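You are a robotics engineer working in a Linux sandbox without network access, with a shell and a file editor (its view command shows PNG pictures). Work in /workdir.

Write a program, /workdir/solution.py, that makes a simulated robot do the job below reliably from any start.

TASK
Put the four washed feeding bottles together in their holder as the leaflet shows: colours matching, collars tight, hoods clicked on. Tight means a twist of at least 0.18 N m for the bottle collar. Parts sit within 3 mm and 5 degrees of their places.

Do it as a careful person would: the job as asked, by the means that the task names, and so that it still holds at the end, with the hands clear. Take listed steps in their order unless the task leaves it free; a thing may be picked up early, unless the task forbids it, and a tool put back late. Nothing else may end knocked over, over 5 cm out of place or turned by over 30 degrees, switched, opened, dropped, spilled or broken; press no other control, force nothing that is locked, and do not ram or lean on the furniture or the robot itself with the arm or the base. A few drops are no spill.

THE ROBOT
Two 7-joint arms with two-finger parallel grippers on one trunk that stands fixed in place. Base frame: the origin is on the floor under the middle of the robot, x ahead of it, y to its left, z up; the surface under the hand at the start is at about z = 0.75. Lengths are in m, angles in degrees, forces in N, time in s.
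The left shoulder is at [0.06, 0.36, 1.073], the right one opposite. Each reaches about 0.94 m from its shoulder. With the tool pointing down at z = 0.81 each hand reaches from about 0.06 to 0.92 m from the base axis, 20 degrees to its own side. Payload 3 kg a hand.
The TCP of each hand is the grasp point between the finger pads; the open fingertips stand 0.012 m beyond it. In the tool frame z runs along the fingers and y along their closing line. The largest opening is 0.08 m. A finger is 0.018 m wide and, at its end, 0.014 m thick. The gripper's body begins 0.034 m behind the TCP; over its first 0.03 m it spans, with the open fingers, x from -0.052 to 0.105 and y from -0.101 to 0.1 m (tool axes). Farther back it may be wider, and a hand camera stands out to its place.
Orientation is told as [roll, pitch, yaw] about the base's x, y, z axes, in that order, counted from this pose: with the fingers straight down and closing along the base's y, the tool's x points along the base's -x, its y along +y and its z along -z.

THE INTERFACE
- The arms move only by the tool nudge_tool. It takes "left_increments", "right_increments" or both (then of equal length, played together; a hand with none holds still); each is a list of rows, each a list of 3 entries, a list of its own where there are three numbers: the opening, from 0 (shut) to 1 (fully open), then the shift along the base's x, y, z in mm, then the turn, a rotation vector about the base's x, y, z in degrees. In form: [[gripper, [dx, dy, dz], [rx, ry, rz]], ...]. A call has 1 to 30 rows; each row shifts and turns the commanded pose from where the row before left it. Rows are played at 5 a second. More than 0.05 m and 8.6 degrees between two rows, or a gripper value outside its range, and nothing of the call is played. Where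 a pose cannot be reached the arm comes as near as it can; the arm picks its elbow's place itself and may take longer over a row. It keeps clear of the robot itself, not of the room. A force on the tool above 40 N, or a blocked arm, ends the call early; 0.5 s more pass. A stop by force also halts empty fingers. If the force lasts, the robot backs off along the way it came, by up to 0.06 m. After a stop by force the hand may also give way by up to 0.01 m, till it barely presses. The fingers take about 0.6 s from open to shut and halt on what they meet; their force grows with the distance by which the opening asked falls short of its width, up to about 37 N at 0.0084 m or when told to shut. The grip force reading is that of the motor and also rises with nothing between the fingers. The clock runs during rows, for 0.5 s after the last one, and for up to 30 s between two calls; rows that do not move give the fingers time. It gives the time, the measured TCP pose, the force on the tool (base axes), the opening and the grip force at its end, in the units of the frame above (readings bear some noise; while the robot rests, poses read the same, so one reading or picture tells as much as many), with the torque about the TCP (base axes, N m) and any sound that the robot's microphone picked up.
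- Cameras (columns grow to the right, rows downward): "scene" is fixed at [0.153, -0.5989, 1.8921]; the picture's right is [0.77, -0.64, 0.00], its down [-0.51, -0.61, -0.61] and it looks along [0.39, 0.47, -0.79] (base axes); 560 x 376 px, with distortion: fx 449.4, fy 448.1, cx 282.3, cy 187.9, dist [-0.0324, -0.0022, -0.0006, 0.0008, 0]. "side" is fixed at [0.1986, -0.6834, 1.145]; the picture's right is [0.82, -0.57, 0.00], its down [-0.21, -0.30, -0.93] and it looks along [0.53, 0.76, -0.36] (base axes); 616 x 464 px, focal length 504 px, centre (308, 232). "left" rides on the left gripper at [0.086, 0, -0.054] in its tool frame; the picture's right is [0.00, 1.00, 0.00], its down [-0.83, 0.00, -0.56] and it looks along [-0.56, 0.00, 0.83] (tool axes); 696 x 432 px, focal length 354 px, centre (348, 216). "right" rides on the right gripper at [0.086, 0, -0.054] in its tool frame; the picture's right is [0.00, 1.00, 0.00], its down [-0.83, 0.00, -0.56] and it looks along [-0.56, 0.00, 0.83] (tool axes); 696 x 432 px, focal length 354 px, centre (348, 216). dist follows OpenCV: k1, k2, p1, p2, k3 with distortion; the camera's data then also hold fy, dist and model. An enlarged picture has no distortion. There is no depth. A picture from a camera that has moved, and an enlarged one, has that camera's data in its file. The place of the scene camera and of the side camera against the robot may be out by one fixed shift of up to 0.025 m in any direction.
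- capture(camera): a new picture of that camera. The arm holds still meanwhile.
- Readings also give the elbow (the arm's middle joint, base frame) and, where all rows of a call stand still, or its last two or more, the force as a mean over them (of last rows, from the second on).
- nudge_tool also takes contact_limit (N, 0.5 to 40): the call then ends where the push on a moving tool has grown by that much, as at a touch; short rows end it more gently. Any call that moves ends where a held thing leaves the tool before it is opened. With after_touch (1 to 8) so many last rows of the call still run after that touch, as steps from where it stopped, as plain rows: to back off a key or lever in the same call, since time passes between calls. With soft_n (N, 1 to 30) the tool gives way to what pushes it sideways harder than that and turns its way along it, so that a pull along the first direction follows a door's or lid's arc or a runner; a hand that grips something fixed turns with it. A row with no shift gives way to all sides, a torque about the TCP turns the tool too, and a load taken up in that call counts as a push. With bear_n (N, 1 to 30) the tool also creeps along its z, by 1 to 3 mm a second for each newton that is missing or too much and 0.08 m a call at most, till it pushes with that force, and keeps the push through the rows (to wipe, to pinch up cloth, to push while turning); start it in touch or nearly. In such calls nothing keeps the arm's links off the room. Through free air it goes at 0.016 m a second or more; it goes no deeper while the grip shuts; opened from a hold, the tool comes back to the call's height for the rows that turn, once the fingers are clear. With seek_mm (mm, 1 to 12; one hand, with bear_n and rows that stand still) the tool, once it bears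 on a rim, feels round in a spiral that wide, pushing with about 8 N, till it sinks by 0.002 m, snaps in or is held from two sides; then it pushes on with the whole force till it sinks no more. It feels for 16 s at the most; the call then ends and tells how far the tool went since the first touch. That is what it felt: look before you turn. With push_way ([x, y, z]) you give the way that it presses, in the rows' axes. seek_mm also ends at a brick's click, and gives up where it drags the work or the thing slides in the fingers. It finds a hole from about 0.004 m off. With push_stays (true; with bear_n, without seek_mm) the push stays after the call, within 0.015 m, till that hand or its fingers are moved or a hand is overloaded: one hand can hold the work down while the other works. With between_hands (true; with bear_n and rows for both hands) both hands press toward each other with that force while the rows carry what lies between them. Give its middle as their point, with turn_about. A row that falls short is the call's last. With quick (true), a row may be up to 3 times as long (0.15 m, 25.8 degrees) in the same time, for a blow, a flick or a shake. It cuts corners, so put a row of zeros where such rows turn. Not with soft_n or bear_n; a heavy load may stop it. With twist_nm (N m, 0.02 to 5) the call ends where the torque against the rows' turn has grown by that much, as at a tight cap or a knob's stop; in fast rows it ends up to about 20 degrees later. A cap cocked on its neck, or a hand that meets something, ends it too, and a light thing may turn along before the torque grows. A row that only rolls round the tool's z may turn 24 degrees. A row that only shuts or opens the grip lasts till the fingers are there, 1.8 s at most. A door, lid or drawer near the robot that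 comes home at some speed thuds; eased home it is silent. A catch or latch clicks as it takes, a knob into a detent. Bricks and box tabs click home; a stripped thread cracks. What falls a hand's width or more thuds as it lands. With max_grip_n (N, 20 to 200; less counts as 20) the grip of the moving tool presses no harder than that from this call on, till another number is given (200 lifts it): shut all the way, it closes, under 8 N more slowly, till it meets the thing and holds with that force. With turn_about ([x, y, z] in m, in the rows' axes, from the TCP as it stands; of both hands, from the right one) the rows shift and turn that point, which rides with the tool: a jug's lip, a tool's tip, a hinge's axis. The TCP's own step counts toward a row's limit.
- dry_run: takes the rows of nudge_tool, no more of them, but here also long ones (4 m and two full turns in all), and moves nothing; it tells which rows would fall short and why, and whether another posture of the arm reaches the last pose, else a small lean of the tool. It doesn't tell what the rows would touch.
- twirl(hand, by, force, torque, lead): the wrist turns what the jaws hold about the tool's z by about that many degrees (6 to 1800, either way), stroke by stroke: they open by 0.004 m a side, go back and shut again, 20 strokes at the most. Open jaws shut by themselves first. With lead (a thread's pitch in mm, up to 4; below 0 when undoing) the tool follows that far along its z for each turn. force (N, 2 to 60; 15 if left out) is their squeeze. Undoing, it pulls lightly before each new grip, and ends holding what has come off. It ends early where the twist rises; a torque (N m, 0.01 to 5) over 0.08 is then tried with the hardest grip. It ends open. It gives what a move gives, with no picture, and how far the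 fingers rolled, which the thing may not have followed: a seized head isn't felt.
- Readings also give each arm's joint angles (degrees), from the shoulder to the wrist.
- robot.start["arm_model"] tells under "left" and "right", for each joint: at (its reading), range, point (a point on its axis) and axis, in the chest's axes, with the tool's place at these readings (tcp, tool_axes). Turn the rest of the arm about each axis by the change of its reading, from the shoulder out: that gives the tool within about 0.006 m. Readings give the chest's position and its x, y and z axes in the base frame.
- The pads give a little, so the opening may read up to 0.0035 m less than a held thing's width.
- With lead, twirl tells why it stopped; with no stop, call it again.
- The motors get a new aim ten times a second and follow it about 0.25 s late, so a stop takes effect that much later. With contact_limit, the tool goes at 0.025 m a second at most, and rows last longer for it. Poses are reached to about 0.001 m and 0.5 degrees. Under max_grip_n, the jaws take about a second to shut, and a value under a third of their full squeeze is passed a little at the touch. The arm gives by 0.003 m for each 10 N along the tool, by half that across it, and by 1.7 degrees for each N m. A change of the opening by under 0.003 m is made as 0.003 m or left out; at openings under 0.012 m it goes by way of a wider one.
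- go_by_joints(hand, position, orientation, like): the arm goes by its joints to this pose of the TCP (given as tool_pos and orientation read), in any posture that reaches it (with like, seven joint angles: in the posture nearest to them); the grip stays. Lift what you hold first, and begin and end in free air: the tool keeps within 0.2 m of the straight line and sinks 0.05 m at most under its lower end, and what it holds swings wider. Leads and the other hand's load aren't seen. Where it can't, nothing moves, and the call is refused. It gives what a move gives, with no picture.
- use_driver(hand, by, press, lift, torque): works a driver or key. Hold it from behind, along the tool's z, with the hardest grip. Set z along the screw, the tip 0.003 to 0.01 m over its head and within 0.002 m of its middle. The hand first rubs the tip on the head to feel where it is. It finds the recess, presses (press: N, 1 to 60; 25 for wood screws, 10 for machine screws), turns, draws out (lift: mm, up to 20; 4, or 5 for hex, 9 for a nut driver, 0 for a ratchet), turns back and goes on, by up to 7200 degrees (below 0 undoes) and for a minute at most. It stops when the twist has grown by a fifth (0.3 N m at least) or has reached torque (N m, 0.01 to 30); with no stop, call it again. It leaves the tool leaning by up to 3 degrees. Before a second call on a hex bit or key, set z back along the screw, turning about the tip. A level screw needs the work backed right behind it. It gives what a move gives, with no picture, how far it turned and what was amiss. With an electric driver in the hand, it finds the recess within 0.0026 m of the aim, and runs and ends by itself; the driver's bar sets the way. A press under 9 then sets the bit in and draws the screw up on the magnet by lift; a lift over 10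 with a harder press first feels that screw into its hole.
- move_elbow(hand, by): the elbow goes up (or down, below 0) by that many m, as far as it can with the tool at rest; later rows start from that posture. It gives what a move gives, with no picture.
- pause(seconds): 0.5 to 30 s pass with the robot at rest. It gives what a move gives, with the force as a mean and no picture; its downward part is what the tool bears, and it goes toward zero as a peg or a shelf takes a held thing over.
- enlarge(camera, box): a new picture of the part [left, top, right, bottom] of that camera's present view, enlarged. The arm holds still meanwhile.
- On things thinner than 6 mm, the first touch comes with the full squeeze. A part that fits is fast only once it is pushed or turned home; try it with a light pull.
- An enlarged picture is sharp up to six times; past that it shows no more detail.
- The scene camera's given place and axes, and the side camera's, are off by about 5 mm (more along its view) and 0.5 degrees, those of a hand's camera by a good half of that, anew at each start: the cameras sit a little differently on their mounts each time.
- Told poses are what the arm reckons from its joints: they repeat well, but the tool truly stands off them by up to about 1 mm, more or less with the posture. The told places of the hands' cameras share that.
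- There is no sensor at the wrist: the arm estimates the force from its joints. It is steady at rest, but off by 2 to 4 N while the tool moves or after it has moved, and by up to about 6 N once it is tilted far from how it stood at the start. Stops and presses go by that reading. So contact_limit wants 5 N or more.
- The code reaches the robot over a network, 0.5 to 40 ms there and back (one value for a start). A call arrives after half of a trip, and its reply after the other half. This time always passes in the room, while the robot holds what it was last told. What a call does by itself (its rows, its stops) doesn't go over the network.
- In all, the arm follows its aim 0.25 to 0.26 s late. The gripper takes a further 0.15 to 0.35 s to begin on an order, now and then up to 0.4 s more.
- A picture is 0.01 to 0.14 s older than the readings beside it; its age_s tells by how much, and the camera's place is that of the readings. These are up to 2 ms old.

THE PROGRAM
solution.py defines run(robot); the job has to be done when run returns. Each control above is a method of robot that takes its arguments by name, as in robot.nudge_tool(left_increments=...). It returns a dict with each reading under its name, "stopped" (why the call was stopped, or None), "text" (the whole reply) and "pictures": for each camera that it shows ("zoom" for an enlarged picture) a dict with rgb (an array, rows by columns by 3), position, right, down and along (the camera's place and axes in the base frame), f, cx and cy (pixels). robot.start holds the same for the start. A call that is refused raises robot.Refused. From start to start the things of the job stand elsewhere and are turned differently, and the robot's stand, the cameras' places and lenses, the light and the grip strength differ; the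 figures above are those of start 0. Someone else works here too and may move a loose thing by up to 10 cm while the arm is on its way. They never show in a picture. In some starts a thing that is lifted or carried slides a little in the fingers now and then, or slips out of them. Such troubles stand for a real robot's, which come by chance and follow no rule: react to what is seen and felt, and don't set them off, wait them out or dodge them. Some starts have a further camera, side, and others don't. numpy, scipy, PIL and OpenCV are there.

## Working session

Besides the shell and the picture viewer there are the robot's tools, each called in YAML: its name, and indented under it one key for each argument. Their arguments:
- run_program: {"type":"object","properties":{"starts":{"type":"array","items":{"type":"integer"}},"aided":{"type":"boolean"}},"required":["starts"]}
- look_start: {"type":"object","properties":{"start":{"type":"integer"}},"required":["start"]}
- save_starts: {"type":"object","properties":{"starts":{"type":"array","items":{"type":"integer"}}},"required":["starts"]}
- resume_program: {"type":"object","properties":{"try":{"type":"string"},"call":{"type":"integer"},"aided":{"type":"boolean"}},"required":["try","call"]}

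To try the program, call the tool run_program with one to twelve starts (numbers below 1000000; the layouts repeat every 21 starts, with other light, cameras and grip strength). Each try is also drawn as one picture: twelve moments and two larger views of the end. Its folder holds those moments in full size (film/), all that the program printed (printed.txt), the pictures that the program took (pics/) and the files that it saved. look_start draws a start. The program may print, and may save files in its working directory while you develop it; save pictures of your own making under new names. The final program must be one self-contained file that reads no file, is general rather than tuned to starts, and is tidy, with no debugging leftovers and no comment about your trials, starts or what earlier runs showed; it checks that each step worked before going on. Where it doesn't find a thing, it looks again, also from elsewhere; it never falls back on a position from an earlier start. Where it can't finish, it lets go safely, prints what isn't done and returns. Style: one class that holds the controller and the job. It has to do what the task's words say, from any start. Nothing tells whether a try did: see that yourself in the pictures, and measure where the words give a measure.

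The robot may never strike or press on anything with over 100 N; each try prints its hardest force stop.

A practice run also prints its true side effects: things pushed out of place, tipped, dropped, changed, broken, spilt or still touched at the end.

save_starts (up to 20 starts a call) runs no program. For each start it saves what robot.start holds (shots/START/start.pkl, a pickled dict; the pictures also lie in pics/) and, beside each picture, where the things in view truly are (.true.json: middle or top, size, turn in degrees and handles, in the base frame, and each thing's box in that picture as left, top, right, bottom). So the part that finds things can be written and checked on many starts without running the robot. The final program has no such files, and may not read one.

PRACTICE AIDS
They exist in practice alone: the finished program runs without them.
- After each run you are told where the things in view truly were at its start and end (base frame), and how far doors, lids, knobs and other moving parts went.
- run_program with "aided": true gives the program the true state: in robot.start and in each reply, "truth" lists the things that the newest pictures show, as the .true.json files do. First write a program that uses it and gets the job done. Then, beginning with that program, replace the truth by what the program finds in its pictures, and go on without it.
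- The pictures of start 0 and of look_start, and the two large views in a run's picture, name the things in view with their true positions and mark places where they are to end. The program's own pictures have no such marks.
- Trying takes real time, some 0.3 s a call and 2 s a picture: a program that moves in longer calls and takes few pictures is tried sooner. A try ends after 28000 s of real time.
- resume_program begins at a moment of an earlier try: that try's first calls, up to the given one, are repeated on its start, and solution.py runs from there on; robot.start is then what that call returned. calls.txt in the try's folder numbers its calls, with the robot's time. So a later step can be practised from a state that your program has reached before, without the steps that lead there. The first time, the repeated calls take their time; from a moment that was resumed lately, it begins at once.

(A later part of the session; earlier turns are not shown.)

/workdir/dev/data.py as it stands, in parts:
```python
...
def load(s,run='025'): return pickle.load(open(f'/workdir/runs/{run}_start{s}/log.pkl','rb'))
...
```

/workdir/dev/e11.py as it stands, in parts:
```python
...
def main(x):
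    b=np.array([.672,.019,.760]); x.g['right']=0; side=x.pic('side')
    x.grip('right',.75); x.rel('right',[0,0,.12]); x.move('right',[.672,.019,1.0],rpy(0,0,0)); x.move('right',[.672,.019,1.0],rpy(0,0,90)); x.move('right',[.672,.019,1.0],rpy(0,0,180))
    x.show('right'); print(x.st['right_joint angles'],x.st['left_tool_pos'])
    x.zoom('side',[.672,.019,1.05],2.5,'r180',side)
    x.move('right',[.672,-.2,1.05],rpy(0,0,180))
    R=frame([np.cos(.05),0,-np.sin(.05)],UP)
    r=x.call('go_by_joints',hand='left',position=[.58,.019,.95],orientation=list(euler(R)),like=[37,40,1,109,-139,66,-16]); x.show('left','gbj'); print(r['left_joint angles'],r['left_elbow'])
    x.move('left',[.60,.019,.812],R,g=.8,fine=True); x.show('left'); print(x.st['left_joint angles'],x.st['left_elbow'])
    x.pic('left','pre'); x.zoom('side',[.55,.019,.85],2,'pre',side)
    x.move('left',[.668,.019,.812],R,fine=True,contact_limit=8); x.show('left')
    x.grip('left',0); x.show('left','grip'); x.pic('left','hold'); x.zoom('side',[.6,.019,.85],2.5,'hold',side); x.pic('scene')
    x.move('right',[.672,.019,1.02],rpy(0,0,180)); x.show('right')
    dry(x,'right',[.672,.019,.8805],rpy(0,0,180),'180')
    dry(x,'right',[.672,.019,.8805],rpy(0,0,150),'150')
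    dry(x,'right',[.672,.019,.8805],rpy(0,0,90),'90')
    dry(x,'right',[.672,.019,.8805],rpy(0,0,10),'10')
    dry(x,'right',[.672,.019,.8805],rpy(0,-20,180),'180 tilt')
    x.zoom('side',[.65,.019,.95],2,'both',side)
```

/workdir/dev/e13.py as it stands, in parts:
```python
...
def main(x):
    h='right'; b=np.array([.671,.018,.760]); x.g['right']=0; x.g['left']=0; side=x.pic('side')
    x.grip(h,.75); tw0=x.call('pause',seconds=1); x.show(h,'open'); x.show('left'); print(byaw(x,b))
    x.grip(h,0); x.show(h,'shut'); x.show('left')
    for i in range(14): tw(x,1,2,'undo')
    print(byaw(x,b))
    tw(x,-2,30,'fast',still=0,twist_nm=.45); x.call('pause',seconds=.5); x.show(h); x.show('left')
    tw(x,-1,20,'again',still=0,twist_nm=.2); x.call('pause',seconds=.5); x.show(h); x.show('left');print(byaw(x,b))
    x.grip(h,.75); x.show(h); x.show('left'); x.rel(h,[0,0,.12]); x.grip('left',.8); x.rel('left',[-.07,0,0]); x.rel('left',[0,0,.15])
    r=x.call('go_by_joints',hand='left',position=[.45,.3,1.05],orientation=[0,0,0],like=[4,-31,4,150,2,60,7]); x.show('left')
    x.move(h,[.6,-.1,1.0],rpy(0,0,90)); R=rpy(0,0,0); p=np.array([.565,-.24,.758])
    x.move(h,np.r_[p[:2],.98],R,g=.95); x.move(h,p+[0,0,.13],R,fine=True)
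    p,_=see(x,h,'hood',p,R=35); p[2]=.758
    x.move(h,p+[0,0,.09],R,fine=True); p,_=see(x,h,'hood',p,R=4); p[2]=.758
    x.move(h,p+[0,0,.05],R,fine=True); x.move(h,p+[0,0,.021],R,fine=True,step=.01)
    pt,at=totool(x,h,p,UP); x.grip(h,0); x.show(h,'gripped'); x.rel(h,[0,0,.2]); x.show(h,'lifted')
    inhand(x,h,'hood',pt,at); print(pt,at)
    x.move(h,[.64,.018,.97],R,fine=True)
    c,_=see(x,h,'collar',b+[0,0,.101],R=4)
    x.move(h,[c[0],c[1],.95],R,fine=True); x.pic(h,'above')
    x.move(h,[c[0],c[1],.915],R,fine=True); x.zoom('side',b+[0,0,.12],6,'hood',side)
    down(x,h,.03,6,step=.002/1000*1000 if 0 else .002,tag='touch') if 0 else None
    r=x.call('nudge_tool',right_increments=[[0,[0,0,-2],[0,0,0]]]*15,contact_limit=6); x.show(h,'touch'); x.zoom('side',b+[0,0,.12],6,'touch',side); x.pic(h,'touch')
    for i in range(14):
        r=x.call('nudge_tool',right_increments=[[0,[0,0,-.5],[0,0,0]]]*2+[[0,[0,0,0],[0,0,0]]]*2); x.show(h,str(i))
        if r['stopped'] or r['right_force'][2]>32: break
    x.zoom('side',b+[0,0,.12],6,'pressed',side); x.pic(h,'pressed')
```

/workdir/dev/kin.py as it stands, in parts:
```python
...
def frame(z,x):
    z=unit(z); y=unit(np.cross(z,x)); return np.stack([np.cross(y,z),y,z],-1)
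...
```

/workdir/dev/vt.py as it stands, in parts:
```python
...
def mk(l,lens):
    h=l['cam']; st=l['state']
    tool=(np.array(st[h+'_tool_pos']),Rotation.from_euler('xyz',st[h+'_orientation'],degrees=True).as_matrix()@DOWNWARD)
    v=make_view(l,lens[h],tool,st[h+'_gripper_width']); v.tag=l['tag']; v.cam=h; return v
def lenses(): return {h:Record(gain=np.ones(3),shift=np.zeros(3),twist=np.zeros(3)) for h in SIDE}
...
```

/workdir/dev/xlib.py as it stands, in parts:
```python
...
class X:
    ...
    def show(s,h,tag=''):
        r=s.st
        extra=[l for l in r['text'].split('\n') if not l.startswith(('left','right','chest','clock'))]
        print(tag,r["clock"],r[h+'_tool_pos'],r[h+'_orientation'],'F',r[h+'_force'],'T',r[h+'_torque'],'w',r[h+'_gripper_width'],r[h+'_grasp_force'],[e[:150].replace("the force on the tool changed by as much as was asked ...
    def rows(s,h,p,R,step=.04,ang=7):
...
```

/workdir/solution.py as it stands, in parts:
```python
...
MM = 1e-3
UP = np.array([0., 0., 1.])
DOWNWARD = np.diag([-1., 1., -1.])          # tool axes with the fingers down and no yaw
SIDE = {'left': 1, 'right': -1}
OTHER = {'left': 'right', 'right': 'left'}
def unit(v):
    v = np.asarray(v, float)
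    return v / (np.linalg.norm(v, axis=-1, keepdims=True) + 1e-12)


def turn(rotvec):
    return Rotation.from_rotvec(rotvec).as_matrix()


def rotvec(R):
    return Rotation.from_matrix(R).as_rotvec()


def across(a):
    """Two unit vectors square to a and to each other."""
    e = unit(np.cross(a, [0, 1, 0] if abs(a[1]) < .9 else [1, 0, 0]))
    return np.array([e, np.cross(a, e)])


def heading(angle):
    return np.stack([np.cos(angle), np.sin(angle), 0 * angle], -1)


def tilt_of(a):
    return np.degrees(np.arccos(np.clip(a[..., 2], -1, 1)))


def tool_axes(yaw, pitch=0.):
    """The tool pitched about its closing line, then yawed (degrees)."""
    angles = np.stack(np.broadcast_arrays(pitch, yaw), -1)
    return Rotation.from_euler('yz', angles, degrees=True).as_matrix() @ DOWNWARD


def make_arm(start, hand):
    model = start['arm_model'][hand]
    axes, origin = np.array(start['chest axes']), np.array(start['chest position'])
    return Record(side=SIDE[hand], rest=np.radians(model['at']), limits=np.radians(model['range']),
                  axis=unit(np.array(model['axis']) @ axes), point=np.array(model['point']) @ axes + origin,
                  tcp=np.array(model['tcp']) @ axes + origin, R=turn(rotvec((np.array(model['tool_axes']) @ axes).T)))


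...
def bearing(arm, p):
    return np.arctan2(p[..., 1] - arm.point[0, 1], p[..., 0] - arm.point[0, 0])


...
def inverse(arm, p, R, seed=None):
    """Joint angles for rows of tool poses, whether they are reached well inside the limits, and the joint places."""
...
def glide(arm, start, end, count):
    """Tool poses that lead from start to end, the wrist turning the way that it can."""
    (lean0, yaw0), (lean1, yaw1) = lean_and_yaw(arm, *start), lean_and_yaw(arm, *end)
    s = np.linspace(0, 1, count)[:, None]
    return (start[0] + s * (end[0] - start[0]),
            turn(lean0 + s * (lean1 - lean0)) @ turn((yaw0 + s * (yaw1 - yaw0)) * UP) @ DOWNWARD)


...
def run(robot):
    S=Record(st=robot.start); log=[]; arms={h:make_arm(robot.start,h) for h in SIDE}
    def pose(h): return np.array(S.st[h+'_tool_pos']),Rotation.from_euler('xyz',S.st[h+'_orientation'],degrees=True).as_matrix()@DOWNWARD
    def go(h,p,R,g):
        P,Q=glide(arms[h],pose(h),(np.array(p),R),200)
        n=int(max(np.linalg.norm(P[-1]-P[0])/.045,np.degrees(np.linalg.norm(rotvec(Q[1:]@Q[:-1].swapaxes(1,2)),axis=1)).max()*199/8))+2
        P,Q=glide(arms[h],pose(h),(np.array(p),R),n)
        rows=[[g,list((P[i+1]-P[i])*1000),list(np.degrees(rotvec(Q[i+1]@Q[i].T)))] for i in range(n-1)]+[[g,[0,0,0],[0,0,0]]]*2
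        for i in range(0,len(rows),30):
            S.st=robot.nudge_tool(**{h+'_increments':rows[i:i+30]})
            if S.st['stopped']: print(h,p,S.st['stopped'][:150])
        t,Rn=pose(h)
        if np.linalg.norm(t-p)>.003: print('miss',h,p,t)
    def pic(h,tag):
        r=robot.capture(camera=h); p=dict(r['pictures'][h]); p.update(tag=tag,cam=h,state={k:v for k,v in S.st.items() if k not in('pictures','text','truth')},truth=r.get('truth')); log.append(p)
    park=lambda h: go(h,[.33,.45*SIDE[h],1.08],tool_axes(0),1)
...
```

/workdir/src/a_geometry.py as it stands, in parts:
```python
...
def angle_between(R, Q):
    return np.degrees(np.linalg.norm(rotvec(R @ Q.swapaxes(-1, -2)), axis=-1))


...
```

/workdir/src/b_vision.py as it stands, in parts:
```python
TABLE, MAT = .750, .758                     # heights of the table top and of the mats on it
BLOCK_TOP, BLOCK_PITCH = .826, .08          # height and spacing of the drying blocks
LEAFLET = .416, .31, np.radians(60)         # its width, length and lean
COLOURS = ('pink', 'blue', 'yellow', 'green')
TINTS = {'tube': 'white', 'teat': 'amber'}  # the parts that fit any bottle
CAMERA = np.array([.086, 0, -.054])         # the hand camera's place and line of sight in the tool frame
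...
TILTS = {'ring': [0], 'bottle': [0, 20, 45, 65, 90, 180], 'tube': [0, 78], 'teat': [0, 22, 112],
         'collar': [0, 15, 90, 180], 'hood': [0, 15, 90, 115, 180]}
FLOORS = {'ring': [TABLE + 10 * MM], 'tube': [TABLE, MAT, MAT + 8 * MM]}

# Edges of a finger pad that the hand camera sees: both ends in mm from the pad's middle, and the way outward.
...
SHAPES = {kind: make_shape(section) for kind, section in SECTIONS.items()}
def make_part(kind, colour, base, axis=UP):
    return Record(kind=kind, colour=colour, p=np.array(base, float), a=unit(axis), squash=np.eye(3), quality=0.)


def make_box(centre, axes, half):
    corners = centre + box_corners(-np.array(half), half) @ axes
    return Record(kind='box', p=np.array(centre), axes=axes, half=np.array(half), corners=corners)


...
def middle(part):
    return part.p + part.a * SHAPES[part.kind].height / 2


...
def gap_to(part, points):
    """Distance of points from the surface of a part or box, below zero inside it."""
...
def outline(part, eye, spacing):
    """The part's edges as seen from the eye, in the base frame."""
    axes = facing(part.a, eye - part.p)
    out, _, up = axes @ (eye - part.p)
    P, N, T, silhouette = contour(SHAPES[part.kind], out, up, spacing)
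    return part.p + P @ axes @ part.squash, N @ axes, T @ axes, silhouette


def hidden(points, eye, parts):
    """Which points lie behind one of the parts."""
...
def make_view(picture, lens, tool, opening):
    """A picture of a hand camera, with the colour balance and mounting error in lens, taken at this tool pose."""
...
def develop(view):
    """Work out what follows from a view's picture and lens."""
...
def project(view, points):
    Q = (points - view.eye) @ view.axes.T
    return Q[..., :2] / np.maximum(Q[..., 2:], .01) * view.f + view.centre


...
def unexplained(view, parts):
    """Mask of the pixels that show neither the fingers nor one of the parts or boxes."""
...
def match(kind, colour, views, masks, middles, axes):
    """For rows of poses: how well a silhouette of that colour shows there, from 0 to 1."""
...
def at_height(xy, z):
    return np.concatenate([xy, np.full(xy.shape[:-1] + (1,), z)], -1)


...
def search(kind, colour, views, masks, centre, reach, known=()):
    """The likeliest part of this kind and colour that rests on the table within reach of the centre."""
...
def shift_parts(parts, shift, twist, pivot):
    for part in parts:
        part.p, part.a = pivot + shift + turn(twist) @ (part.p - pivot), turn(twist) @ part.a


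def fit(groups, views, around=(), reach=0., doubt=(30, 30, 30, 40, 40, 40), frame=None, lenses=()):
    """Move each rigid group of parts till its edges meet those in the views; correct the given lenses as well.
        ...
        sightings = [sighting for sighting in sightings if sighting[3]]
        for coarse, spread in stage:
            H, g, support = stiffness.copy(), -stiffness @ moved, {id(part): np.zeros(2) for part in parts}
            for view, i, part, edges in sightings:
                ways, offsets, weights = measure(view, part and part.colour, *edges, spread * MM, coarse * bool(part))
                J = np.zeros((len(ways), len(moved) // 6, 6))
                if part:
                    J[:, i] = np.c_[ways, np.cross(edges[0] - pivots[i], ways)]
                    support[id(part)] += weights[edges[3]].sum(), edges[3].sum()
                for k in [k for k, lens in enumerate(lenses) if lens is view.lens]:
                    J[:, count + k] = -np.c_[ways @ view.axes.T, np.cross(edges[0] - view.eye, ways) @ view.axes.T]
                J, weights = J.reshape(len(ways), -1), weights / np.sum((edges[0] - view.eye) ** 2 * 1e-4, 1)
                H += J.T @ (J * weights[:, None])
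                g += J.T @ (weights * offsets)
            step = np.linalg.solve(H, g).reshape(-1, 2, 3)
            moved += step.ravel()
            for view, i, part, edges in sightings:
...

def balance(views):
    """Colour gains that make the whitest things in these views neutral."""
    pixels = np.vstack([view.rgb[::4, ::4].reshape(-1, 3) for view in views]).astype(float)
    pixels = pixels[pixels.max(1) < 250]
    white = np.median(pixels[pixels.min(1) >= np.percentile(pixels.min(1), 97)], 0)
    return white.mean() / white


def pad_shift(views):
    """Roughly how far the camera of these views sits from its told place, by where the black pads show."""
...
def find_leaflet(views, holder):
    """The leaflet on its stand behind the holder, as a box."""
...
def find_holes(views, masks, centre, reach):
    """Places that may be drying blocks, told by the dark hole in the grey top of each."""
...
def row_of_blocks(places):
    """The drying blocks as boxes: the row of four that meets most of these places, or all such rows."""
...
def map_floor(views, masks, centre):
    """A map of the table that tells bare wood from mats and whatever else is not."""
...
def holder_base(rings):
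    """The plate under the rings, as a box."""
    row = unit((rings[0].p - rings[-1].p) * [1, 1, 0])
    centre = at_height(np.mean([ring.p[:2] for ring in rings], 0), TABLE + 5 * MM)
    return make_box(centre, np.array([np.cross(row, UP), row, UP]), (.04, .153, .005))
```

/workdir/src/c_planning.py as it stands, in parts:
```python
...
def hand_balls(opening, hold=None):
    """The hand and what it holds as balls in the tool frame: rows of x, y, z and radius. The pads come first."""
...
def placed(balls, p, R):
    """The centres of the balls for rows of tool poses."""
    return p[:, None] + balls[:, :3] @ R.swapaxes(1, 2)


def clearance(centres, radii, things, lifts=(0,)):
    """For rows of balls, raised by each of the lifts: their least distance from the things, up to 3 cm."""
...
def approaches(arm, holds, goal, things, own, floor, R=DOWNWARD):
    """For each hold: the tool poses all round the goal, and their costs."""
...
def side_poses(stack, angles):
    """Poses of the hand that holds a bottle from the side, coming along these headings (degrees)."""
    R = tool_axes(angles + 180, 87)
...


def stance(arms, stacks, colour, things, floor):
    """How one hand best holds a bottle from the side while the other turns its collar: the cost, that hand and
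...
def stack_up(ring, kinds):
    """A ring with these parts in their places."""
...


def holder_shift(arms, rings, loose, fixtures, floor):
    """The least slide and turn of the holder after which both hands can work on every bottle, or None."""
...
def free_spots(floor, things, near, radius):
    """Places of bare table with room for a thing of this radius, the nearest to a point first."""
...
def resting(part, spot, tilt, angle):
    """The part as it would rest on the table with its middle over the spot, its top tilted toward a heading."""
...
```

```bash
cd /workdir; python3 - <<'E'
s=open('src/b_vision.py').read()
s=s.replace("LEAFLET = .416","RING_PITCH = .0782                          # spacing of the holder's rings\nLEAFLET = .416")
s=s.replace('''                    support[id(part)] += weights[edges[3]].sum(), edges[3].sum()''','''                    support[id(part)] += np.sum(weights * (.5 + .5 * edges[3])), np.sum(.5 + .5 * edges[3])''')
s=s.replace('''def balance(views):''','''def refine(part, views, around, reach, doubt):
    """Fit one part, starting from several tilts as well as from its own."""
    half = SHAPES[part.kind].height / 2
    axes = [part.a, *unit(part.a + np.vstack([across(part.a), -across(part.a)]) * min(.33, .006 / half))]
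    trials = [make_part(part.kind, part.colour, middle(part) - a * half, a) for a in axes + [UP] * int(part.a[2] > .8)]
    for trial in trials:
        fit([[trial]], views, [thing for thing in around if thing is not part], reach, doubt)
    best = max(trials, key=lambda trial: trial.quality + .03 * (trial.a[2] > .997))
    part.p, part.a, part.quality = best.p, best.a, best.quality


def showing(part, views, around):
    """How well the part's silhouette shows in the views at its supposed place."""
    masks = [unexplained(view, [thing for thing in around if thing is not part and
                                np.linalg.norm(view.eye - thing.p) < np.linalg.norm(view.eye - part.p)]) for view in views]
    return match(part.kind, part.colour, views, masks, middle(part)[None], part.a[None])[0]


def row_of_rings(anchors):
    """The feet of the four rings, from what was found for each colour; None unless three of them agree."""
    best, most = None, 2
    for (i, first), (j, second) in permutations([pair for pair in enumerate(anchors) if pair[1]], 2):
        row = at_height(first.p[:2] + np.outer(np.arange(4) - i, unit((second.p - first.p)[:2] / (j - i))) * RING_PITCH, PLATE)
        count = sum(max(0, 1 - (np.linalg.norm((anchor.p - foot)[:2]) / .02) ** 2) for anchor, foot in zip(anchors, row) if anchor)
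        if count > most:
            best, most = row, count
    return best


def balance(views):''')
s=s.replace("TABLE, MAT = .750, .758                     # heights of the table top and of the mats on it","TABLE, MAT, PLATE = .750, .758, .760        # heights of the table top, the mats and the holder's plate")
s=s.replace("FLOORS = {'ring': [TABLE + 10 * MM],","FLOORS = {'ring': [PLATE],")
s=s.replace("""'hood': [0, 15, 90, 115, 180]}
""","""'hood': [0, 15, 90, 115, 180]}
LYING = {'bottle': 90, 'tube': 78, 'teat': 112, 'collar': 90, 'hood': 90}
""")
open('src/b_vision.py','w').write(s)
E
cat > src/d_job.py <<'E'
PARK = np.array([.33, .45, 1.08])           # where the left hand waits, the right one opposite
# Camera places of the survey, counted from the holder's middle: ahead, to the hand's side, tool yaw and pitch.
TOUR = [(-.14, .16, 0, 22), (-.14, .40, 0, 22), (.03, .28, 90, 22), (.19, .40, 180, 30), (.17, .14, 180, 30)]
STILL = [0, 0, 0], [0, 0, 0]
SETBACKS = 12                               # so many things may go wrong before the job is given up


class BottleAssembly:
    """Puts the feeding bottles together. A step that fails raises RuntimeError; the table is then surveyed anew."""

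    def __init__(self, robot):
        self.robot, self.state = robot, robot.start
        self.arms = {hand: make_arm(robot.start, hand) for hand in SIDE}
        self.lenses = {hand: Record(gain=np.ones(3), shift=np.zeros(3), twist=np.zeros(3)) for hand in SIDE}
        self.asked = {hand: robot.start[hand + '_gripper_width'] for hand in SIDE}
        self.held = dict.fromkeys(SIDE)     # a part with its place in the tool frame
        self.level = set()                  # hands in the posture for holding a bottle from the side
        self.mounted = {colour: [] for colour in COLOURS}
        self.screwed, self.tight = set(), set()
        self.stacks, self.loose, self.fixtures, self.floor = {}, [], [], None
        self.holes, self.failed, self.heard, self.tours = [], [], '', 0

    # ---- moving

    def call(self, control, **arguments):
        self.state = getattr(self.robot, control)(**arguments)
        self.heard += str(self.state.get('heard') or '')
        return self.state['stopped']

    def pose(self, hand):
        R = Rotation.from_euler('xyz', self.state[hand + '_orientation'], degrees=True).as_matrix() @ DOWNWARD
        return np.array(self.state[hand + '_tool_pos']), R

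    def play(self, hand, steps, **options):
        """Play rows of a shift (mm) and a turn (degrees); gives the reason if they were stopped."""
        opening = float(np.clip(self.asked[hand] / .08, 0, 1))
        rows = [[opening, [float(x) for x in shift], [float(x) for x in twist]] for shift, twist in steps]
        for first in range(0, len(rows), 30):
            stopped = self.call('nudge_tool', **{hand + '_increments': rows[first:first + 30]}, **options)
            if stopped:
                return stopped

    def steps(self, hand, start, end, length):
        """Rows of at most this length that lead from one pose to another."""
        p, R = glide(self.arms[hand], start, end, 100)
        count = max(np.linalg.norm(p[-1] - p[0]) / length, angle_between(R[1:], R[:-1]).max() * 99 / 8)
        p, R = glide(self.arms[hand], start, end, int(count) + 2)
        return list(zip(np.diff(p, axis=0) / MM, np.degrees(rotvec(R[1:] @ R[:-1].swapaxes(1, 2)))))

    def move(self, hand, *poses, length=.04, **options):
        """Go straight from pose to pose; tells whether the last was reached without touching anything."""
        for _ in range(3):
            route = [self.pose(hand), *poses]
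            stopped = self.play(hand, [row for start, end in zip(route, route[1:])
                                       for row in self.steps(hand, start, end, length) + [STILL]], **options)
            if not (stopped and 'left the tool' in stopped and self.held[hand]):
                break
            self.check_held(hand, self.look(hand))
            poses = poses[-1:] if len(poses) == 1 else self.route(hand, *poses[-1])
        if stopped and not options:
            raise RuntimeError(f'the {hand} hand was {stopped}')
        return not stopped

    def settle(self, hand, p, R):
        """Take out what is left between a pose and the hand, unless the arm can't get there."""
        self.move(hand, (p, R))
        now = self.pose(hand)
        if np.linalg.norm(now[0] - p) > 3 * MM or angle_between(now[1], R) > 2:
            self.failed.append((hand, p, R))
            raise RuntimeError(f'the {hand} hand does not reach {p.round(3)}')

    def route(self, hand, p, R):
        """Poses that lead up, across and down to a pose, as low as things allow."""
        start, balls = self.pose(hand), hand_balls(self.asked[hand] if not self.held[hand] else .05, self.held[hand])
        path, axes = glide(self.arms[hand], start, (p, R), 40)
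        for height in np.arange(min(start[0][2], p[2]), 1.14, .02):
            ends = at_height(path[[0, -1], :2], height)
            ends[:, 2] = np.maximum(height, path[[0, -1], 2])
            centres = placed(balls, np.linspace(*ends, len(path)), axes)
            if clearance(centres, balls[:, 3], self.things()).min() > .02 and centres[..., 2].min() > MAT + .03:
                break
        else:
            ends[:, 2] = np.maximum(1.05, path[[0, -1], 2])
        return [(ends[0], start[1]), (ends[1], R), (p, R)]

    def travel(self, hand, p, R):
        self.move(hand, *self.route(hand, p, R))
        self.settle(hand, p, R)

    def rise(self, hand, by):
        p, R = self.pose(hand)
        self.move(hand, (p + by * UP, R), length=.02)

    def grip(self, hand, opening):
        """Ask for an opening and wait for it; gives the width that the fingers have then."""
        self.asked[hand] = opening
        self.play(hand, [STILL] * 3)
        return self.state[hand + '_gripper_width']

    def change_posture(self, hand, p, R, seed=None):
        joints = np.degrees(inverse(self.arms[hand], p[None], R[None], seed)[0][0])
        orientation = Rotation.from_matrix(R @ DOWNWARD).as_euler('xyz', degrees=True)
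        if self.call('go_by_joints', hand=hand, position=p.tolist(), orientation=orientation.tolist(), like=joints.tolist()):
            raise RuntimeError(f'the {hand} arm was {self.state["stopped"]}')

    def park(self, hand):
        p, R, now = PARK * [1, SIDE[hand], 1], tool_axes(0), self.pose(hand)
        self.asked[hand] = .08 if not self.held[hand] else self.asked[hand]
        if hand in self.level:
            self.travel(hand, at_height(now[0][:2] - .06 * now[1][:2, 2], PARK[2]), now[1])
            self.change_posture(hand, p, R)
            self.level.remove(hand)
        elif np.linalg.norm(now[0] - p) > .01:
            self.move(hand, (at_height(now[0][:2], max(now[0][2], 1.05)), now[1]), (p, R))

    # ---- seeing

    def look(self, hand):
        self.play(hand, [STILL])
        picture = self.robot.capture(camera=hand)['pictures'][hand]
        return make_view(picture, self.lenses[hand], self.pose(hand), self.state[hand + '_gripper_width'])

    def view_from(self, hand, eye, yaw, pitch):
        """Take a picture with the camera at this place, or as near to it as the arm reaches."""
        arm, R = self.arms[hand], tool_axes(yaw, pitch)
        places = eye - R @ CAMERA - np.outer(np.arange(0, .3, .02), heading(bearing(arm, eye)))
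        reached = inverse(arm, places, np.tile(R, (len(places), 1, 1)))[1]
        self.move(hand, (places[reached.argmax()], R))
        return self.look(hand)

    def rings(self):
        return [stack[0] for stack in self.stacks.values()]

    def centre(self):
        return np.mean([ring.p for ring in self.rings()], 0)

    def things(self):
        return self.loose + self.fixtures + sum(self.stacks.values(), []) + ([holder_base(self.rings())] if self.stacks else [])

    def locate_holder(self, views):
        """Find the rings, or the bottles that stand in them; tells whether that worked."""
        anchors = [search('bottle' if self.mounted[colour] else 'ring', colour, views, [view.clear for view in views],
                          self.centre() if self.stacks else (.65, .03), .25 if self.stacks else (.3, .4)) for colour in COLOURS]
        row = row_of_rings(anchors)
        if row is not None:
            self.stacks = {colour: stack_up(make_part('ring', colour, foot), self.mounted[colour])
                           for colour, foot in zip(COLOURS, row)}
        return row is not None

    def find_holder(self):
        views = []
        self.park('right')
        self.park('left')
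        for x, y in (.5, .05), (.6, -.05), (.6, .2), (.42, 0):
            views.append(self.view_from('left', np.array([x, y, 1.2]), 0, 12))
            self.calibrate(views)
            if self.locate_holder(views):
                return
        raise RuntimeError('the holder is not to be seen')

    def calibrate(self, views):
        """Set the colour balance and the rough place of the camera that took these views."""
        views[0].lens.gain, views[0].lens.shift = balance(views), pad_shift(views)
        for view in views:
            develop(view)

    def tour(self):
        """Pictures of the table from both hands, each time from somewhat different places."""
        views, random = [], np.random.default_rng(self.tours)
        for hand in sorted(SIDE, key=lambda hand: -self.pose(hand)[0][0]):
            self.park(OTHER[hand])
            self.rise(hand, max(1.05 - self.pose(hand)[0][2], 0))
            for ahead, aside, yaw, pitch in TOUR:
                eye = at_height(self.centre()[:2] + [ahead, aside * SIDE[hand]], 1.12)
                eye += random.uniform([-.05, -.06, 0], [.02, .1, .08]) * (self.tours > 0)
                views.append(self.view_from(hand, eye, -SIDE[hand] * yaw, pitch))
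            if not self.tours:
                self.calibrate(views[-len(TOUR):])
        self.tours += 1
        return views

    def wanted(self):
        """Kind and colour of each part that is neither mounted nor known to lie on the table."""
        wanted = [(kind, TINTS.get(kind, colour)) for kind in ('bottle', 'collar', 'hood', 'teat', 'tube')
                  for colour in COLOURS if kind not in self.mounted[colour]]
        for part in self.loose:
            wanted.remove((part.kind, part.colour))
        return wanted

    def locate_parts(self, views):
        """Search the table for the wanted parts, taking the clear sightings first."""
        for least in .72, .45:
            for kind, colour in self.wanted():
                known = self.things()
                part = search(kind, colour, views, [unexplained(view, known) for view in views],
                              self.centre() + [.02, 0, 0], (.32, .57), known)
                if part and part.score > least:
                    refine(part, views, known, 4 * MM, (9, 9, 9, 20, 20, 20))
                    if part.quality > .2:
                        self.loose.append(part)

    def locate_fixtures(self, views):
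        """The leaflet, the drying blocks, and bounds for the hands on both sides of the table."""
        centre = self.centre()
        walls = [make_box(centre + [0, side * .78, 0], np.eye(3), (1, .1, 1)) for side in (1, -1)]
        self.fixtures = [find_leaflet(views, centre), *walls]
        self.holes += find_holes(views, [unexplained(view, self.things()) for view in views], centre, (.3, .5))
        standing = [part.p[:2] for part in self.loose if part.kind == 'tube' and part.a[2] > .95]
        self.fixtures += row_of_blocks(self.holes + standing)

    def survey(self):
        """Look over the whole table and work out where everything is."""
        if not self.stacks:
            self.find_holder()
        views, lenses = self.tour(), list(self.lenses.values())
        if not self.follow_holder(views, 8 * MM) and not (self.locate_holder(views) and self.follow_holder(views, 8 * MM)):
            self.stacks = {}
            raise RuntimeError('the holder is not where it was')
        fit([[ring] for ring in self.rings()], views, self.things(), 0, (2, 2, .3, .2, .2, 1), lenses=lenses)
        self.loose = [part for part in self.loose if showing(part, views, self.things()) > .6]
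        if not self.fixtures:
            self.locate_fixtures(views)
        self.locate_parts(views)
        fit([[part] for part in self.loose + self.rings()], views, self.things(), 0, (3, 3, 1, 2, 2, 2), lenses=lenses)
        self.locate_fixtures(views)
        self.floor = map_floor(views, [unexplained(view, self.things()) for view in views], self.centre())
        self.square_rings()

    def square_rings(self):
        """Set the rings upright on the plate again, in one evenly spaced row."""
        centre, way = self.centre(), unit((self.rings()[-1].p - self.rings()[0].p) * [1, 1, 0])
        for k, ring in enumerate(self.rings()):
            ring.p, ring.a = at_height((centre + (k - 1.5) * RING_PITCH * way)[:2], PLATE), UP

    def follow_holder(self, views, reach, around=()):
        """Fit the holder as a whole, with what stands in it; tells whether it shows there."""
        parts = sum(self.stacks.values(), [])
        fit([parts], views, self.things() + list(around), reach, (9, 9, .02, .02, .02, 4))
        return max(part.quality for part in parts) > .3

    def follow_stack(self, colour, view, around=()):
        """Fit the holder, then one bottle in its ring with all that is mounted on it."""
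        if not self.follow_holder([view], 3 * MM, around):
            raise RuntimeError('the holder is not where it was')
        ring, *parts = self.stacks[colour]
        if parts:
            fit([parts], [view], self.things() + list(around), 0, (2, 2, .02, .02, .02, .02))
        return (parts or [ring])[0].p

    def check_held(self, hand, view):
        """Measure how the part sits in the hand; gives it in the base frame."""
        (p, R), hold = view.tool, self.held[hand]
        for reach, doubt in (2 * MM, (3, .4, 3, 1.5, 6, 1.5)), (12 * MM, (12, 1, 12, 3, 25, 3)):
            part = make_part(hold.kind, hold.colour, p + R @ hold.p, R @ hold.a)
            if hold.grip.ask:
                part.squash = np.eye(3) - max(1 - view.opening / hold.grip.width, 0) * np.outer(R[:, 1], R[:, 1])
            fit([[part]], [view], (), reach, doubt, (p, R))
            if part.quality > .3 and abs(view.opening - hold.grip.width) < 7 * MM:
                hold.p, hold.a = (part.p - p) @ R, part.a @ R
                return part
        self.held[hand] = None
        raise RuntimeError(f'the {hold.kind} is not in the {hand} hand')

    # ---- planning

    def options(self, hand, holds, goal, R=DOWNWARD):
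        """Tool poses at which the holds meet the goal, and their costs."""
        own = [goal] + [part for stack in self.stacks.values() for part in stack
                        if np.linalg.norm((stack[0].p - goal.p)[:2]) < .02]
        others = [thing for thing in self.things() if all(thing is not part for part in own)]
        p, R, cost = approaches(self.arms[hand], holds, goal, others, own, self.floor, R)
        for failed_hand, place, axes in self.failed:
            near = np.linalg.norm((p - place)[..., :2], axis=2) < .02
            cost += 4 * (failed_hand == hand) * near * (np.sum(R * axes, (2, 3)) > 1 + 2 * np.cos(np.radians(40)))
        return p, R, cost

    def hold_costs(self, goal):
        """For each hand and each way to hold the part: what it costs to be at the goal."""
        return np.array([self.options(hand, HOLDS[goal.kind], goal)[2].min(1) for hand in SIDE])

    def seat(self, kind, colour):
        """The part as it is to be let go on a bottle or in its ring."""
        foot = self.stacks[colour][kind != 'bottle'].p
        return make_part(kind, TINTS.get(kind, colour), at_height(foot[:2], PLATE + SEATS[kind] + THREAD * (kind == 'collar')))

    def resting_place(self, part, first, last=0., avoid=()):
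        """A place on the table that the part can be moved to and on from, with the costs of that first move.
        first and last are the hold costs where it is and where it has to go."""
        things = [thing for thing in self.things() if thing is not part] + list(avoid)
        shape, best = SHAPES[part.kind], (np.inf, None, None)
        for spot in free_spots(self.floor, things, self.centre() - [.12, 0, 0], np.hypot(shape.radius, shape.height / 2)):
            toward = bearing(self.arms['left' if spot[1] > self.centre()[1] - .05 else 'right'], spot) + np.pi
            rests = [(LYING[part.kind], toward + angle) for angle in (0, .9, -.9)]
            for tilt, angle in [(0, 0)] * (part.kind != 'tube') + rests * (part.kind == 'tube' or part.a[2] < .5):
                rest = resting(part, spot, tilt, angle)
                there = self.hold_costs(rest)
                total = np.min(first + there) + np.min(there + last) + 3 * (tilt > 0)
                if total < best[0]:
                    best = total, rest, first + there
            if best[0] < 15:
                break
        if best[1] is None:
            raise RuntimeError(f'there is no way to move the {part.colour} {part.kind}')
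        return best[1:]

    # ---- handling

    def hover(self, hand, hold, goal, lift, look):
        """Bring the hand over the best pose for the goal, look, and follow until it is there; gives that pose.
        look takes a view and gives the goal as it is then known."""
        for attempt in range(4):
            now = self.pose(hand)
            p, R, cost = (column[0] for column in self.options(hand, [hold], goal, now[1]))
            best = np.argmin(cost + angle_between(R, now[1]) / 200 + .7 * attempt * (np.arange(len(R)) > 0))
            if cost[best] == np.inf:
                self.failed.append((hand, *now))
                raise RuntimeError(f'the {hand} hand has no room at the {goal.colour} {goal.kind}')
            if attempt and angle_between(R[best], now[1]) < 6 and np.linalg.norm(p[best] + lift * UP - now[0]) < .012:
                return p[best], R[best]
            self.travel(hand, p[best] + lift * UP, R[best])
            goal = look(self.look(hand))
        raise RuntimeError(f'the {goal.colour} {goal.kind} does not keep its place')

    def descend(self, hand, p, R):
        """Go down gently to a pose; gives how far above it the hand touched something."""
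        self.move(hand, (p, R), length=3 * MM, contact_limit=7)
        return self.pose(hand)[0][2] - p[2]

    def close_on(self, hand, hold, part):
        """Look closely at a part, come down on it and grip it."""
        def look(view):
            refine(part, [view], self.things(), 5 * MM, (6, 6, .7, 5, 5, 5))
            if part.quality < .25:
                raise RuntimeError(f'the {part.colour} {part.kind} is not where it was')
            return part

        self.park(OTHER[hand])
        self.asked[hand] = .08
        p, R = self.hover(hand, hold, part, HOVER, look)
        self.asked[hand] = hold.grip.clear
        self.move(hand, (p + HOVER * UP, R))
        self.move(hand, (p + .03 * UP, R), length=.01, contact_limit=8)
        self.settle(hand, p + .03 * UP, R)
        if self.descend(hand, p, R) > 2.5 * MM or abs(self.grip(hand, hold.grip.ask) - hold.grip.width) > 5 * MM:
            self.failed.append((hand, p, R))
            self.let_go(hand, hold.grip.clear)
            raise RuntimeError(f'the {hand} hand missed the {part.colour} {part.kind}')

    def let_go(self, hand, opening):
        self.held[hand] = None
        self.grip(hand, opening)
        self.rise(hand, HOVER)
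        self.grip(hand, .08)

    def take(self, part, costs):
        """Pick a part up by the cheapest hand and hold; gives that hand."""
        row, column = np.unravel_index(costs.argmin(), costs.shape)
        hand, hold = list(SIDE)[row], HOLDS[part.kind][column]
        self.close_on(hand, hold, part)
        p, R = self.pose(hand)
        a = unit(part.a @ R * [1, 0, 1])
        self.held[hand] = Record(kind=part.kind, colour=part.colour, grip=hold.grip, a=a, p=(part.p - p) @ R * [1, 0, 1])
        self.loose = [other for other in self.loose if other is not part]
        self.rise(hand, HOVER)
        self.check_held(hand, self.look(hand))
        return hand

    def set_down(self, hand, rest):
        """Put the held part on the table."""
        def look(view):
            self.check_held(hand, view)
            return rest

        grip = self.held[hand].grip
        p, R = self.hover(hand, self.held[hand], rest, .03, look)
        self.settle(hand, p + .02 * UP, R)
        self.descend(hand, p, R)
        self.loose.append(rest)
        self.let_go(hand, grip.clear)

    def insert(self, hand, colour):
        """Put the held part in its place on a bottle or in its ring, and check that it sits there."""
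        def look(view):
            self.follow_stack(colour, view, [self.check_held(hand, view)])
            return self.seat(kind, colour)

        kind, grip = self.held[hand].kind, self.held[hand].grip
        top = max(part.p[2] + SHAPES[part.kind].height for part in self.stacks[colour])
        lift = top - self.seat(kind, colour).p[2] + .015
        for _ in range(3):
            p, R = self.hover(hand, self.held[hand], self.seat(kind, colour), lift, look)
            for _ in range(2):
                self.settle(hand, p + (lift - .008) * UP, R)
            short = self.descend(hand, p, R)
            if 3 * MM < short < .016 and kind in ('collar', 'hood'):
                self.play(hand, [STILL] * 5, bear_n=8, seek_mm=3, push_way=[0, 0, -1])
                short = self.pose(hand)[0][2] - p[2]
            if short < 4 * MM:
                break
            self.rise(hand, lift - short)
        else:
            self.failed.append((hand, p, R))
            raise RuntimeError(f'the {kind} does not go onto the {colour} place')
        clicked = kind != 'hood' or self.press_home(hand)
        part = self.seat(kind, colour)
        self.loose.append(part)
        self.let_go(hand, grip.clear)
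        self.check_seated(hand, part, colour)
        if not clicked:
            raise RuntimeError(f'the {colour} hood did not click')
        self.loose.pop()
        self.mounted[colour].append(kind)
        self.stacks[colour].append(self.seat(kind, colour))

    def check_seated(self, hand, part, colour):
        view = self.look(hand)
        self.follow_stack(colour, view)
        fit([[part]], [view], self.things(), 3 * MM, (2, 2, 2, 4, 4, 4))
        off = part.p - self.seat(part.kind, colour).p
        if part.quality < .2 or np.linalg.norm(off) > 4 * MM or tilt_of(part.a) > 6:
            raise RuntimeError(f'the {part.kind} does not sit right on the {colour} place')

    def press_home(self, hand):
        """Push the held hood down till it clicks; tells whether it did."""
        self.heard = ''
        self.grip(hand, 0)
        for force in 22, 26, 30:
            if 'snap' not in self.heard:
                self.play(hand, [STILL] * 10, bear_n=force, push_way=[0, 0, -1])
        self.play(hand, [STILL] * 8, bear_n=1, push_way=[0, 0, -1])
        return 'snap' in self.heard

    def mount(self, kind):
        """Bring the easiest part of this kind to its place, or else one to where it can be taken better."""
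        seats = {colour: self.hold_costs(self.seat(kind, colour)) for colour in COLOURS if kind not in self.mounted[colour]}
        parts = [(part, self.hold_costs(part)) for part in self.loose if part.kind == kind]
        jobs = [(part, colour, first, last) for part, first in parts for colour, last in seats.items()
                if part.colour == TINTS.get(kind, colour)]
        if not jobs:
            raise RuntimeError(f'a {kind} is not to be seen')
        part, colour, first, last = min(jobs, key=lambda job: (np.min(job[2] + job[3]), np.min(job[2])))
        if np.min(first + last) < np.inf:
            self.insert(self.take(part, first + last), colour)
        else:
            rest, costs = self.resting_place(part, first, last)
            self.set_down(self.take(part, costs), rest)

    # ---- the collars

    def make_room(self):
        """Slide the empty holder a little if both hands could not otherwise work on each bottle."""
        move = holder_shift(self.arms, self.rings(), self.loose, self.fixtures, self.floor)
        if move is None or not np.any(move):
            return
        ring, centre, (shift, twist) = self.rings()[1], self.centre(), move
        costs = self.hold_costs(ring)
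        row, column = np.unravel_index(costs.argmin(), costs.shape)
        hand, hold = list(SIDE)[row], HOLDS['ring'][column]
        self.close_on(hand, hold, ring)
        p, R = self.pose(hand)
        self.move(hand, (centre + shift + turn(twist) @ (p - centre), turn(twist) @ R), length=3 * MM, contact_limit=8)
        twist = rotvec(self.pose(hand)[1] @ R.T) * UP
        shift_parts(self.rings(), (self.pose(hand)[0] - p) * [1, 1, 0], twist, p)
        self.square_rings()
        self.let_go(hand, hold.grip.clear)
        if not self.follow_holder([self.look(hand)], 4 * MM):
            raise RuntimeError('the holder did not follow the hand')

    def over_collar(self, hand, colour, R):
        """Look at a bottle from above and put the open fingers round its collar; gives the place of the TCP."""
        self.asked[hand] = .08
        self.travel(hand, at_height(self.stacks[colour][1].p[:2], PLATE + COLLAR_GRIP + HOVER), R)
        p = at_height(self.follow_stack(colour, self.look(hand))[:2], PLATE + COLLAR_GRIP)
        self.asked[hand] = GRIPS['collar'][0].clear
        for _ in range(2):
            self.settle(hand, p + .035 * UP, R)
        if self.descend(hand, p, R) > 3 * MM:
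            self.rise(hand, HOVER)
            raise RuntimeError(f'something is in the way at the {colour} collar')
        return p

    def run_down(self, colour):
        """Screw a collar down its thread, till it goes no lower and the bottle turns with it."""
        foot, grip = self.stacks[colour][1].p, GRIPS['collar'][0]
        hand = min(SIDE, key=lambda hand: np.linalg.norm(foot - self.arms[hand].point[1]))
        R = tool_axes(np.degrees(bearing(self.arms[hand], foot) + SIDE[hand] * self.arms[hand].limits[6].mean()) + 127)
        self.park(OTHER[hand])
        p = self.over_collar(hand, colour, R) + MM * UP
        for stroke in range(6):
            self.move(hand, (p, R))
            self.grip(hand, 0)
            self.play(hand, [STILL] * 4, bear_n=6)
            high = self.pose(hand)[0][2]
            self.play(hand, [([0, 0, 0], [0, 0, -8.4])] * 30, bear_n=6)
            sunk, p = high - self.pose(hand)[0][2], at_height(self.pose(hand)[0][:2], p[2])
            self.play(hand, [([0, 0, 2], [0, 0, 0])])
            self.grip(hand, grip.clear)
            self.move(hand, (p, self.pose(hand)[1]))
            if stroke > 1 and sunk < 1.2 * MM:
                break
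        self.let_go(hand, grip.clear)
        collar = self.stacks[colour][-1]
        collar.p = at_height(collar.p[:2], PLATE + SEATS['collar'])
        self.screwed.add(colour)

    def clear_front(self):
        """Move the parts away that stand where a hand has to go to hold a bottle from the side."""
        plate = holder_base(self.rings())
        front = make_box(plate.p - .17 * plate.axes[0], plate.axes, (.17, .24, .1))
        for part in list(self.loose):
            if gap_to(front, part.p) < .03 and any(
                    stance(self.arms, self.stacks, colour, self.fixtures + [part], self.floor)[0] >
                    stance(self.arms, self.stacks, colour, self.fixtures, self.floor)[0] + 1
                    for colour in COLOURS if colour not in self.tight):
                rest, costs = self.resting_place(part, self.hold_costs(part), avoid=[front])
                self.set_down(self.take(part, costs), rest)

    def twist(self, hand):
        """Turn the gripped collar against the other hand till both feel it tight; tells whether they did."""
        def torques():
            return np.array([self.state[hand + '_torque'][2], -self.state[OTHER[hand] + '_torque'][2]])

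        before = torques()
        for step in range(1, 13):
            if self.play(hand, [([0, 0, 0], [0, 0, -1])] * 2 + [STILL] * 3):
                return False
            felt = torques() - before
            if step >= 4 and felt.mean() > .5 and felt.min() > .35:
                return True
        return False

    def tighten(self):
        """Tighten the easiest collar that is left, with one hand holding its bottle from the side."""
        stances = {colour: stance(self.arms, self.stacks, colour, self.loose + self.fixtures, self.floor)
                   for colour in COLOURS if colour not in self.tight}
        colour = min(stances, key=lambda colour: stances[colour][0] - 2 * (stances[colour][1] in self.level))
        _, steady, angle = stances[colour]
        if steady is None:
            raise RuntimeError(f'there is no room to hold the {colour} bottle')
        hand, (p, R) = OTHER[steady], (column[0] for column in side_poses(self.stacks[colour], np.array([angle])))
        if steady not in self.level:
            self.park(hand)
            self.park(steady)
            self.level.add(steady)
            self.change_posture(steady, at_height(p[:2] - .06 * R[:2, 2], PARK[2]), R, SIDE_POSTURE)
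        self.travel(steady, p + .14 * UP, R)
        self.follow_stack(colour, self.look(steady))
        p = side_poses(self.stacks[colour], np.array([angle]))[0][0]
        self.asked[steady] = .066
        self.settle(steady, p + .12 * UP, R)
        self.move(steady, (p, R), length=5 * MM, contact_limit=8)
        gripped = abs(self.pose(steady)[0][2] - p[2]) < 4 * MM and abs(self.grip(steady, 0) - .05) < 5 * MM
        for _ in range(4 * gripped):
            R = tool_axes(angle + 192)
            if self.pose(hand)[0][2] > PLATE + COLLAR_GRIP + .02:
                self.move(hand, (at_height(p[:2], 1.06), R))
                top = self.over_collar(hand, colour, R)
            self.move(hand, (top, R))
            self.grip(hand, 0)
            tight = self.twist(hand)
            self.grip(hand, GRIPS['collar'][0].clear)
            if tight:
                self.tight.add(colour)
                break
        self.free_hands()
        if colour not in self.tight:
            self.screwed.discard(colour)
            raise RuntimeError(f'the {colour} collar did not get tight')

    def free_hands(self):
        """Open both hands and lift them clear, the one on the collar first."""
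        for hand in sorted(SIDE, key=lambda hand: hand in self.level):
            height = self.pose(hand)[0][2]
            if not self.held[hand] and height < .94:
                self.grip(hand, min(self.state[hand + '_gripper_width'] + .012, .08) if self.asked[hand] < .05 else self.asked[hand])
                self.rise(hand, (.95 if hand in self.level else 1.06) - height)

    # ---- the job

    def left_to_do(self):
        """The steps that are not done, in the leaflet's order."""
        steps = []
        for kind in STEPS:
            steps += [(kind, colour) for colour in COLOURS if kind not in self.mounted[colour]]
            if kind == 'collar':
                steps += [('tightening', colour) for colour in COLOURS if colour not in self.tight]
        return steps

    def next_step(self):
        step = self.left_to_do()[0][0]
        unscrewed = [colour for colour in COLOURS if 'collar' in self.mounted[colour] and colour not in self.screwed]
        if step != 'tightening' or unscrewed:
            for hand in list(self.level):
                self.park(OTHER[hand])
                self.park(hand)
        if unscrewed:
            self.run_down(unscrewed[0])
        elif step == 'tightening':
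            if not self.level:
                self.clear_front()
            self.tighten()
        else:
            self.mount(step)

    def let_go_safely(self):
        """Put down whatever is held, and take the hands out of the way."""
        self.free_hands()
        for hand in SIDE:
            if self.held[hand]:
                p, R = self.pose(hand)
                hold = self.held[hand]
                part = make_part(hold.kind, hold.colour, p + R @ hold.p, R @ hold.a)
                first = np.full((2, len(HOLDS[hold.kind])), np.inf)
                first[list(SIDE).index(hand), np.argmax([(other.grip is hold.grip) * (2 + other.a @ hold.a)
                                                         for other in HOLDS[hold.kind]])] = 0
                self.set_down(hand, self.resting_place(part, first)[0])
        for hand in sorted(SIDE, key=lambda hand: hand in self.level):
            self.park(hand)

    def run(self):
        for _ in range(SETBACKS):
            try:
                self.let_go_safely()
                self.survey()
                if self.wanted() and self.tours == 1:
                    self.survey()
                if not any(self.mounted.values()):
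                    self.make_room()
                while self.left_to_do():
                    self.next_step()
                break
            except (RuntimeError, self.robot.Refused) as trouble:
                print('Setback:', trouble)
        try:
            self.let_go_safely()
        except (RuntimeError, self.robot.Refused) as trouble:
            print('The hands could not be cleared:', trouble)
        left = ', '.join(f'{step} ({colour})' for step, colour in self.left_to_do())
        print(f'Not done: {left}' if left else 'All four bottles are put together.')


def run(robot):
    BottleAssembly(robot).run()
E
cat > dev/logging_tail.py <<'E'


# ================= development logging =================
import pickle, time, traceback, os
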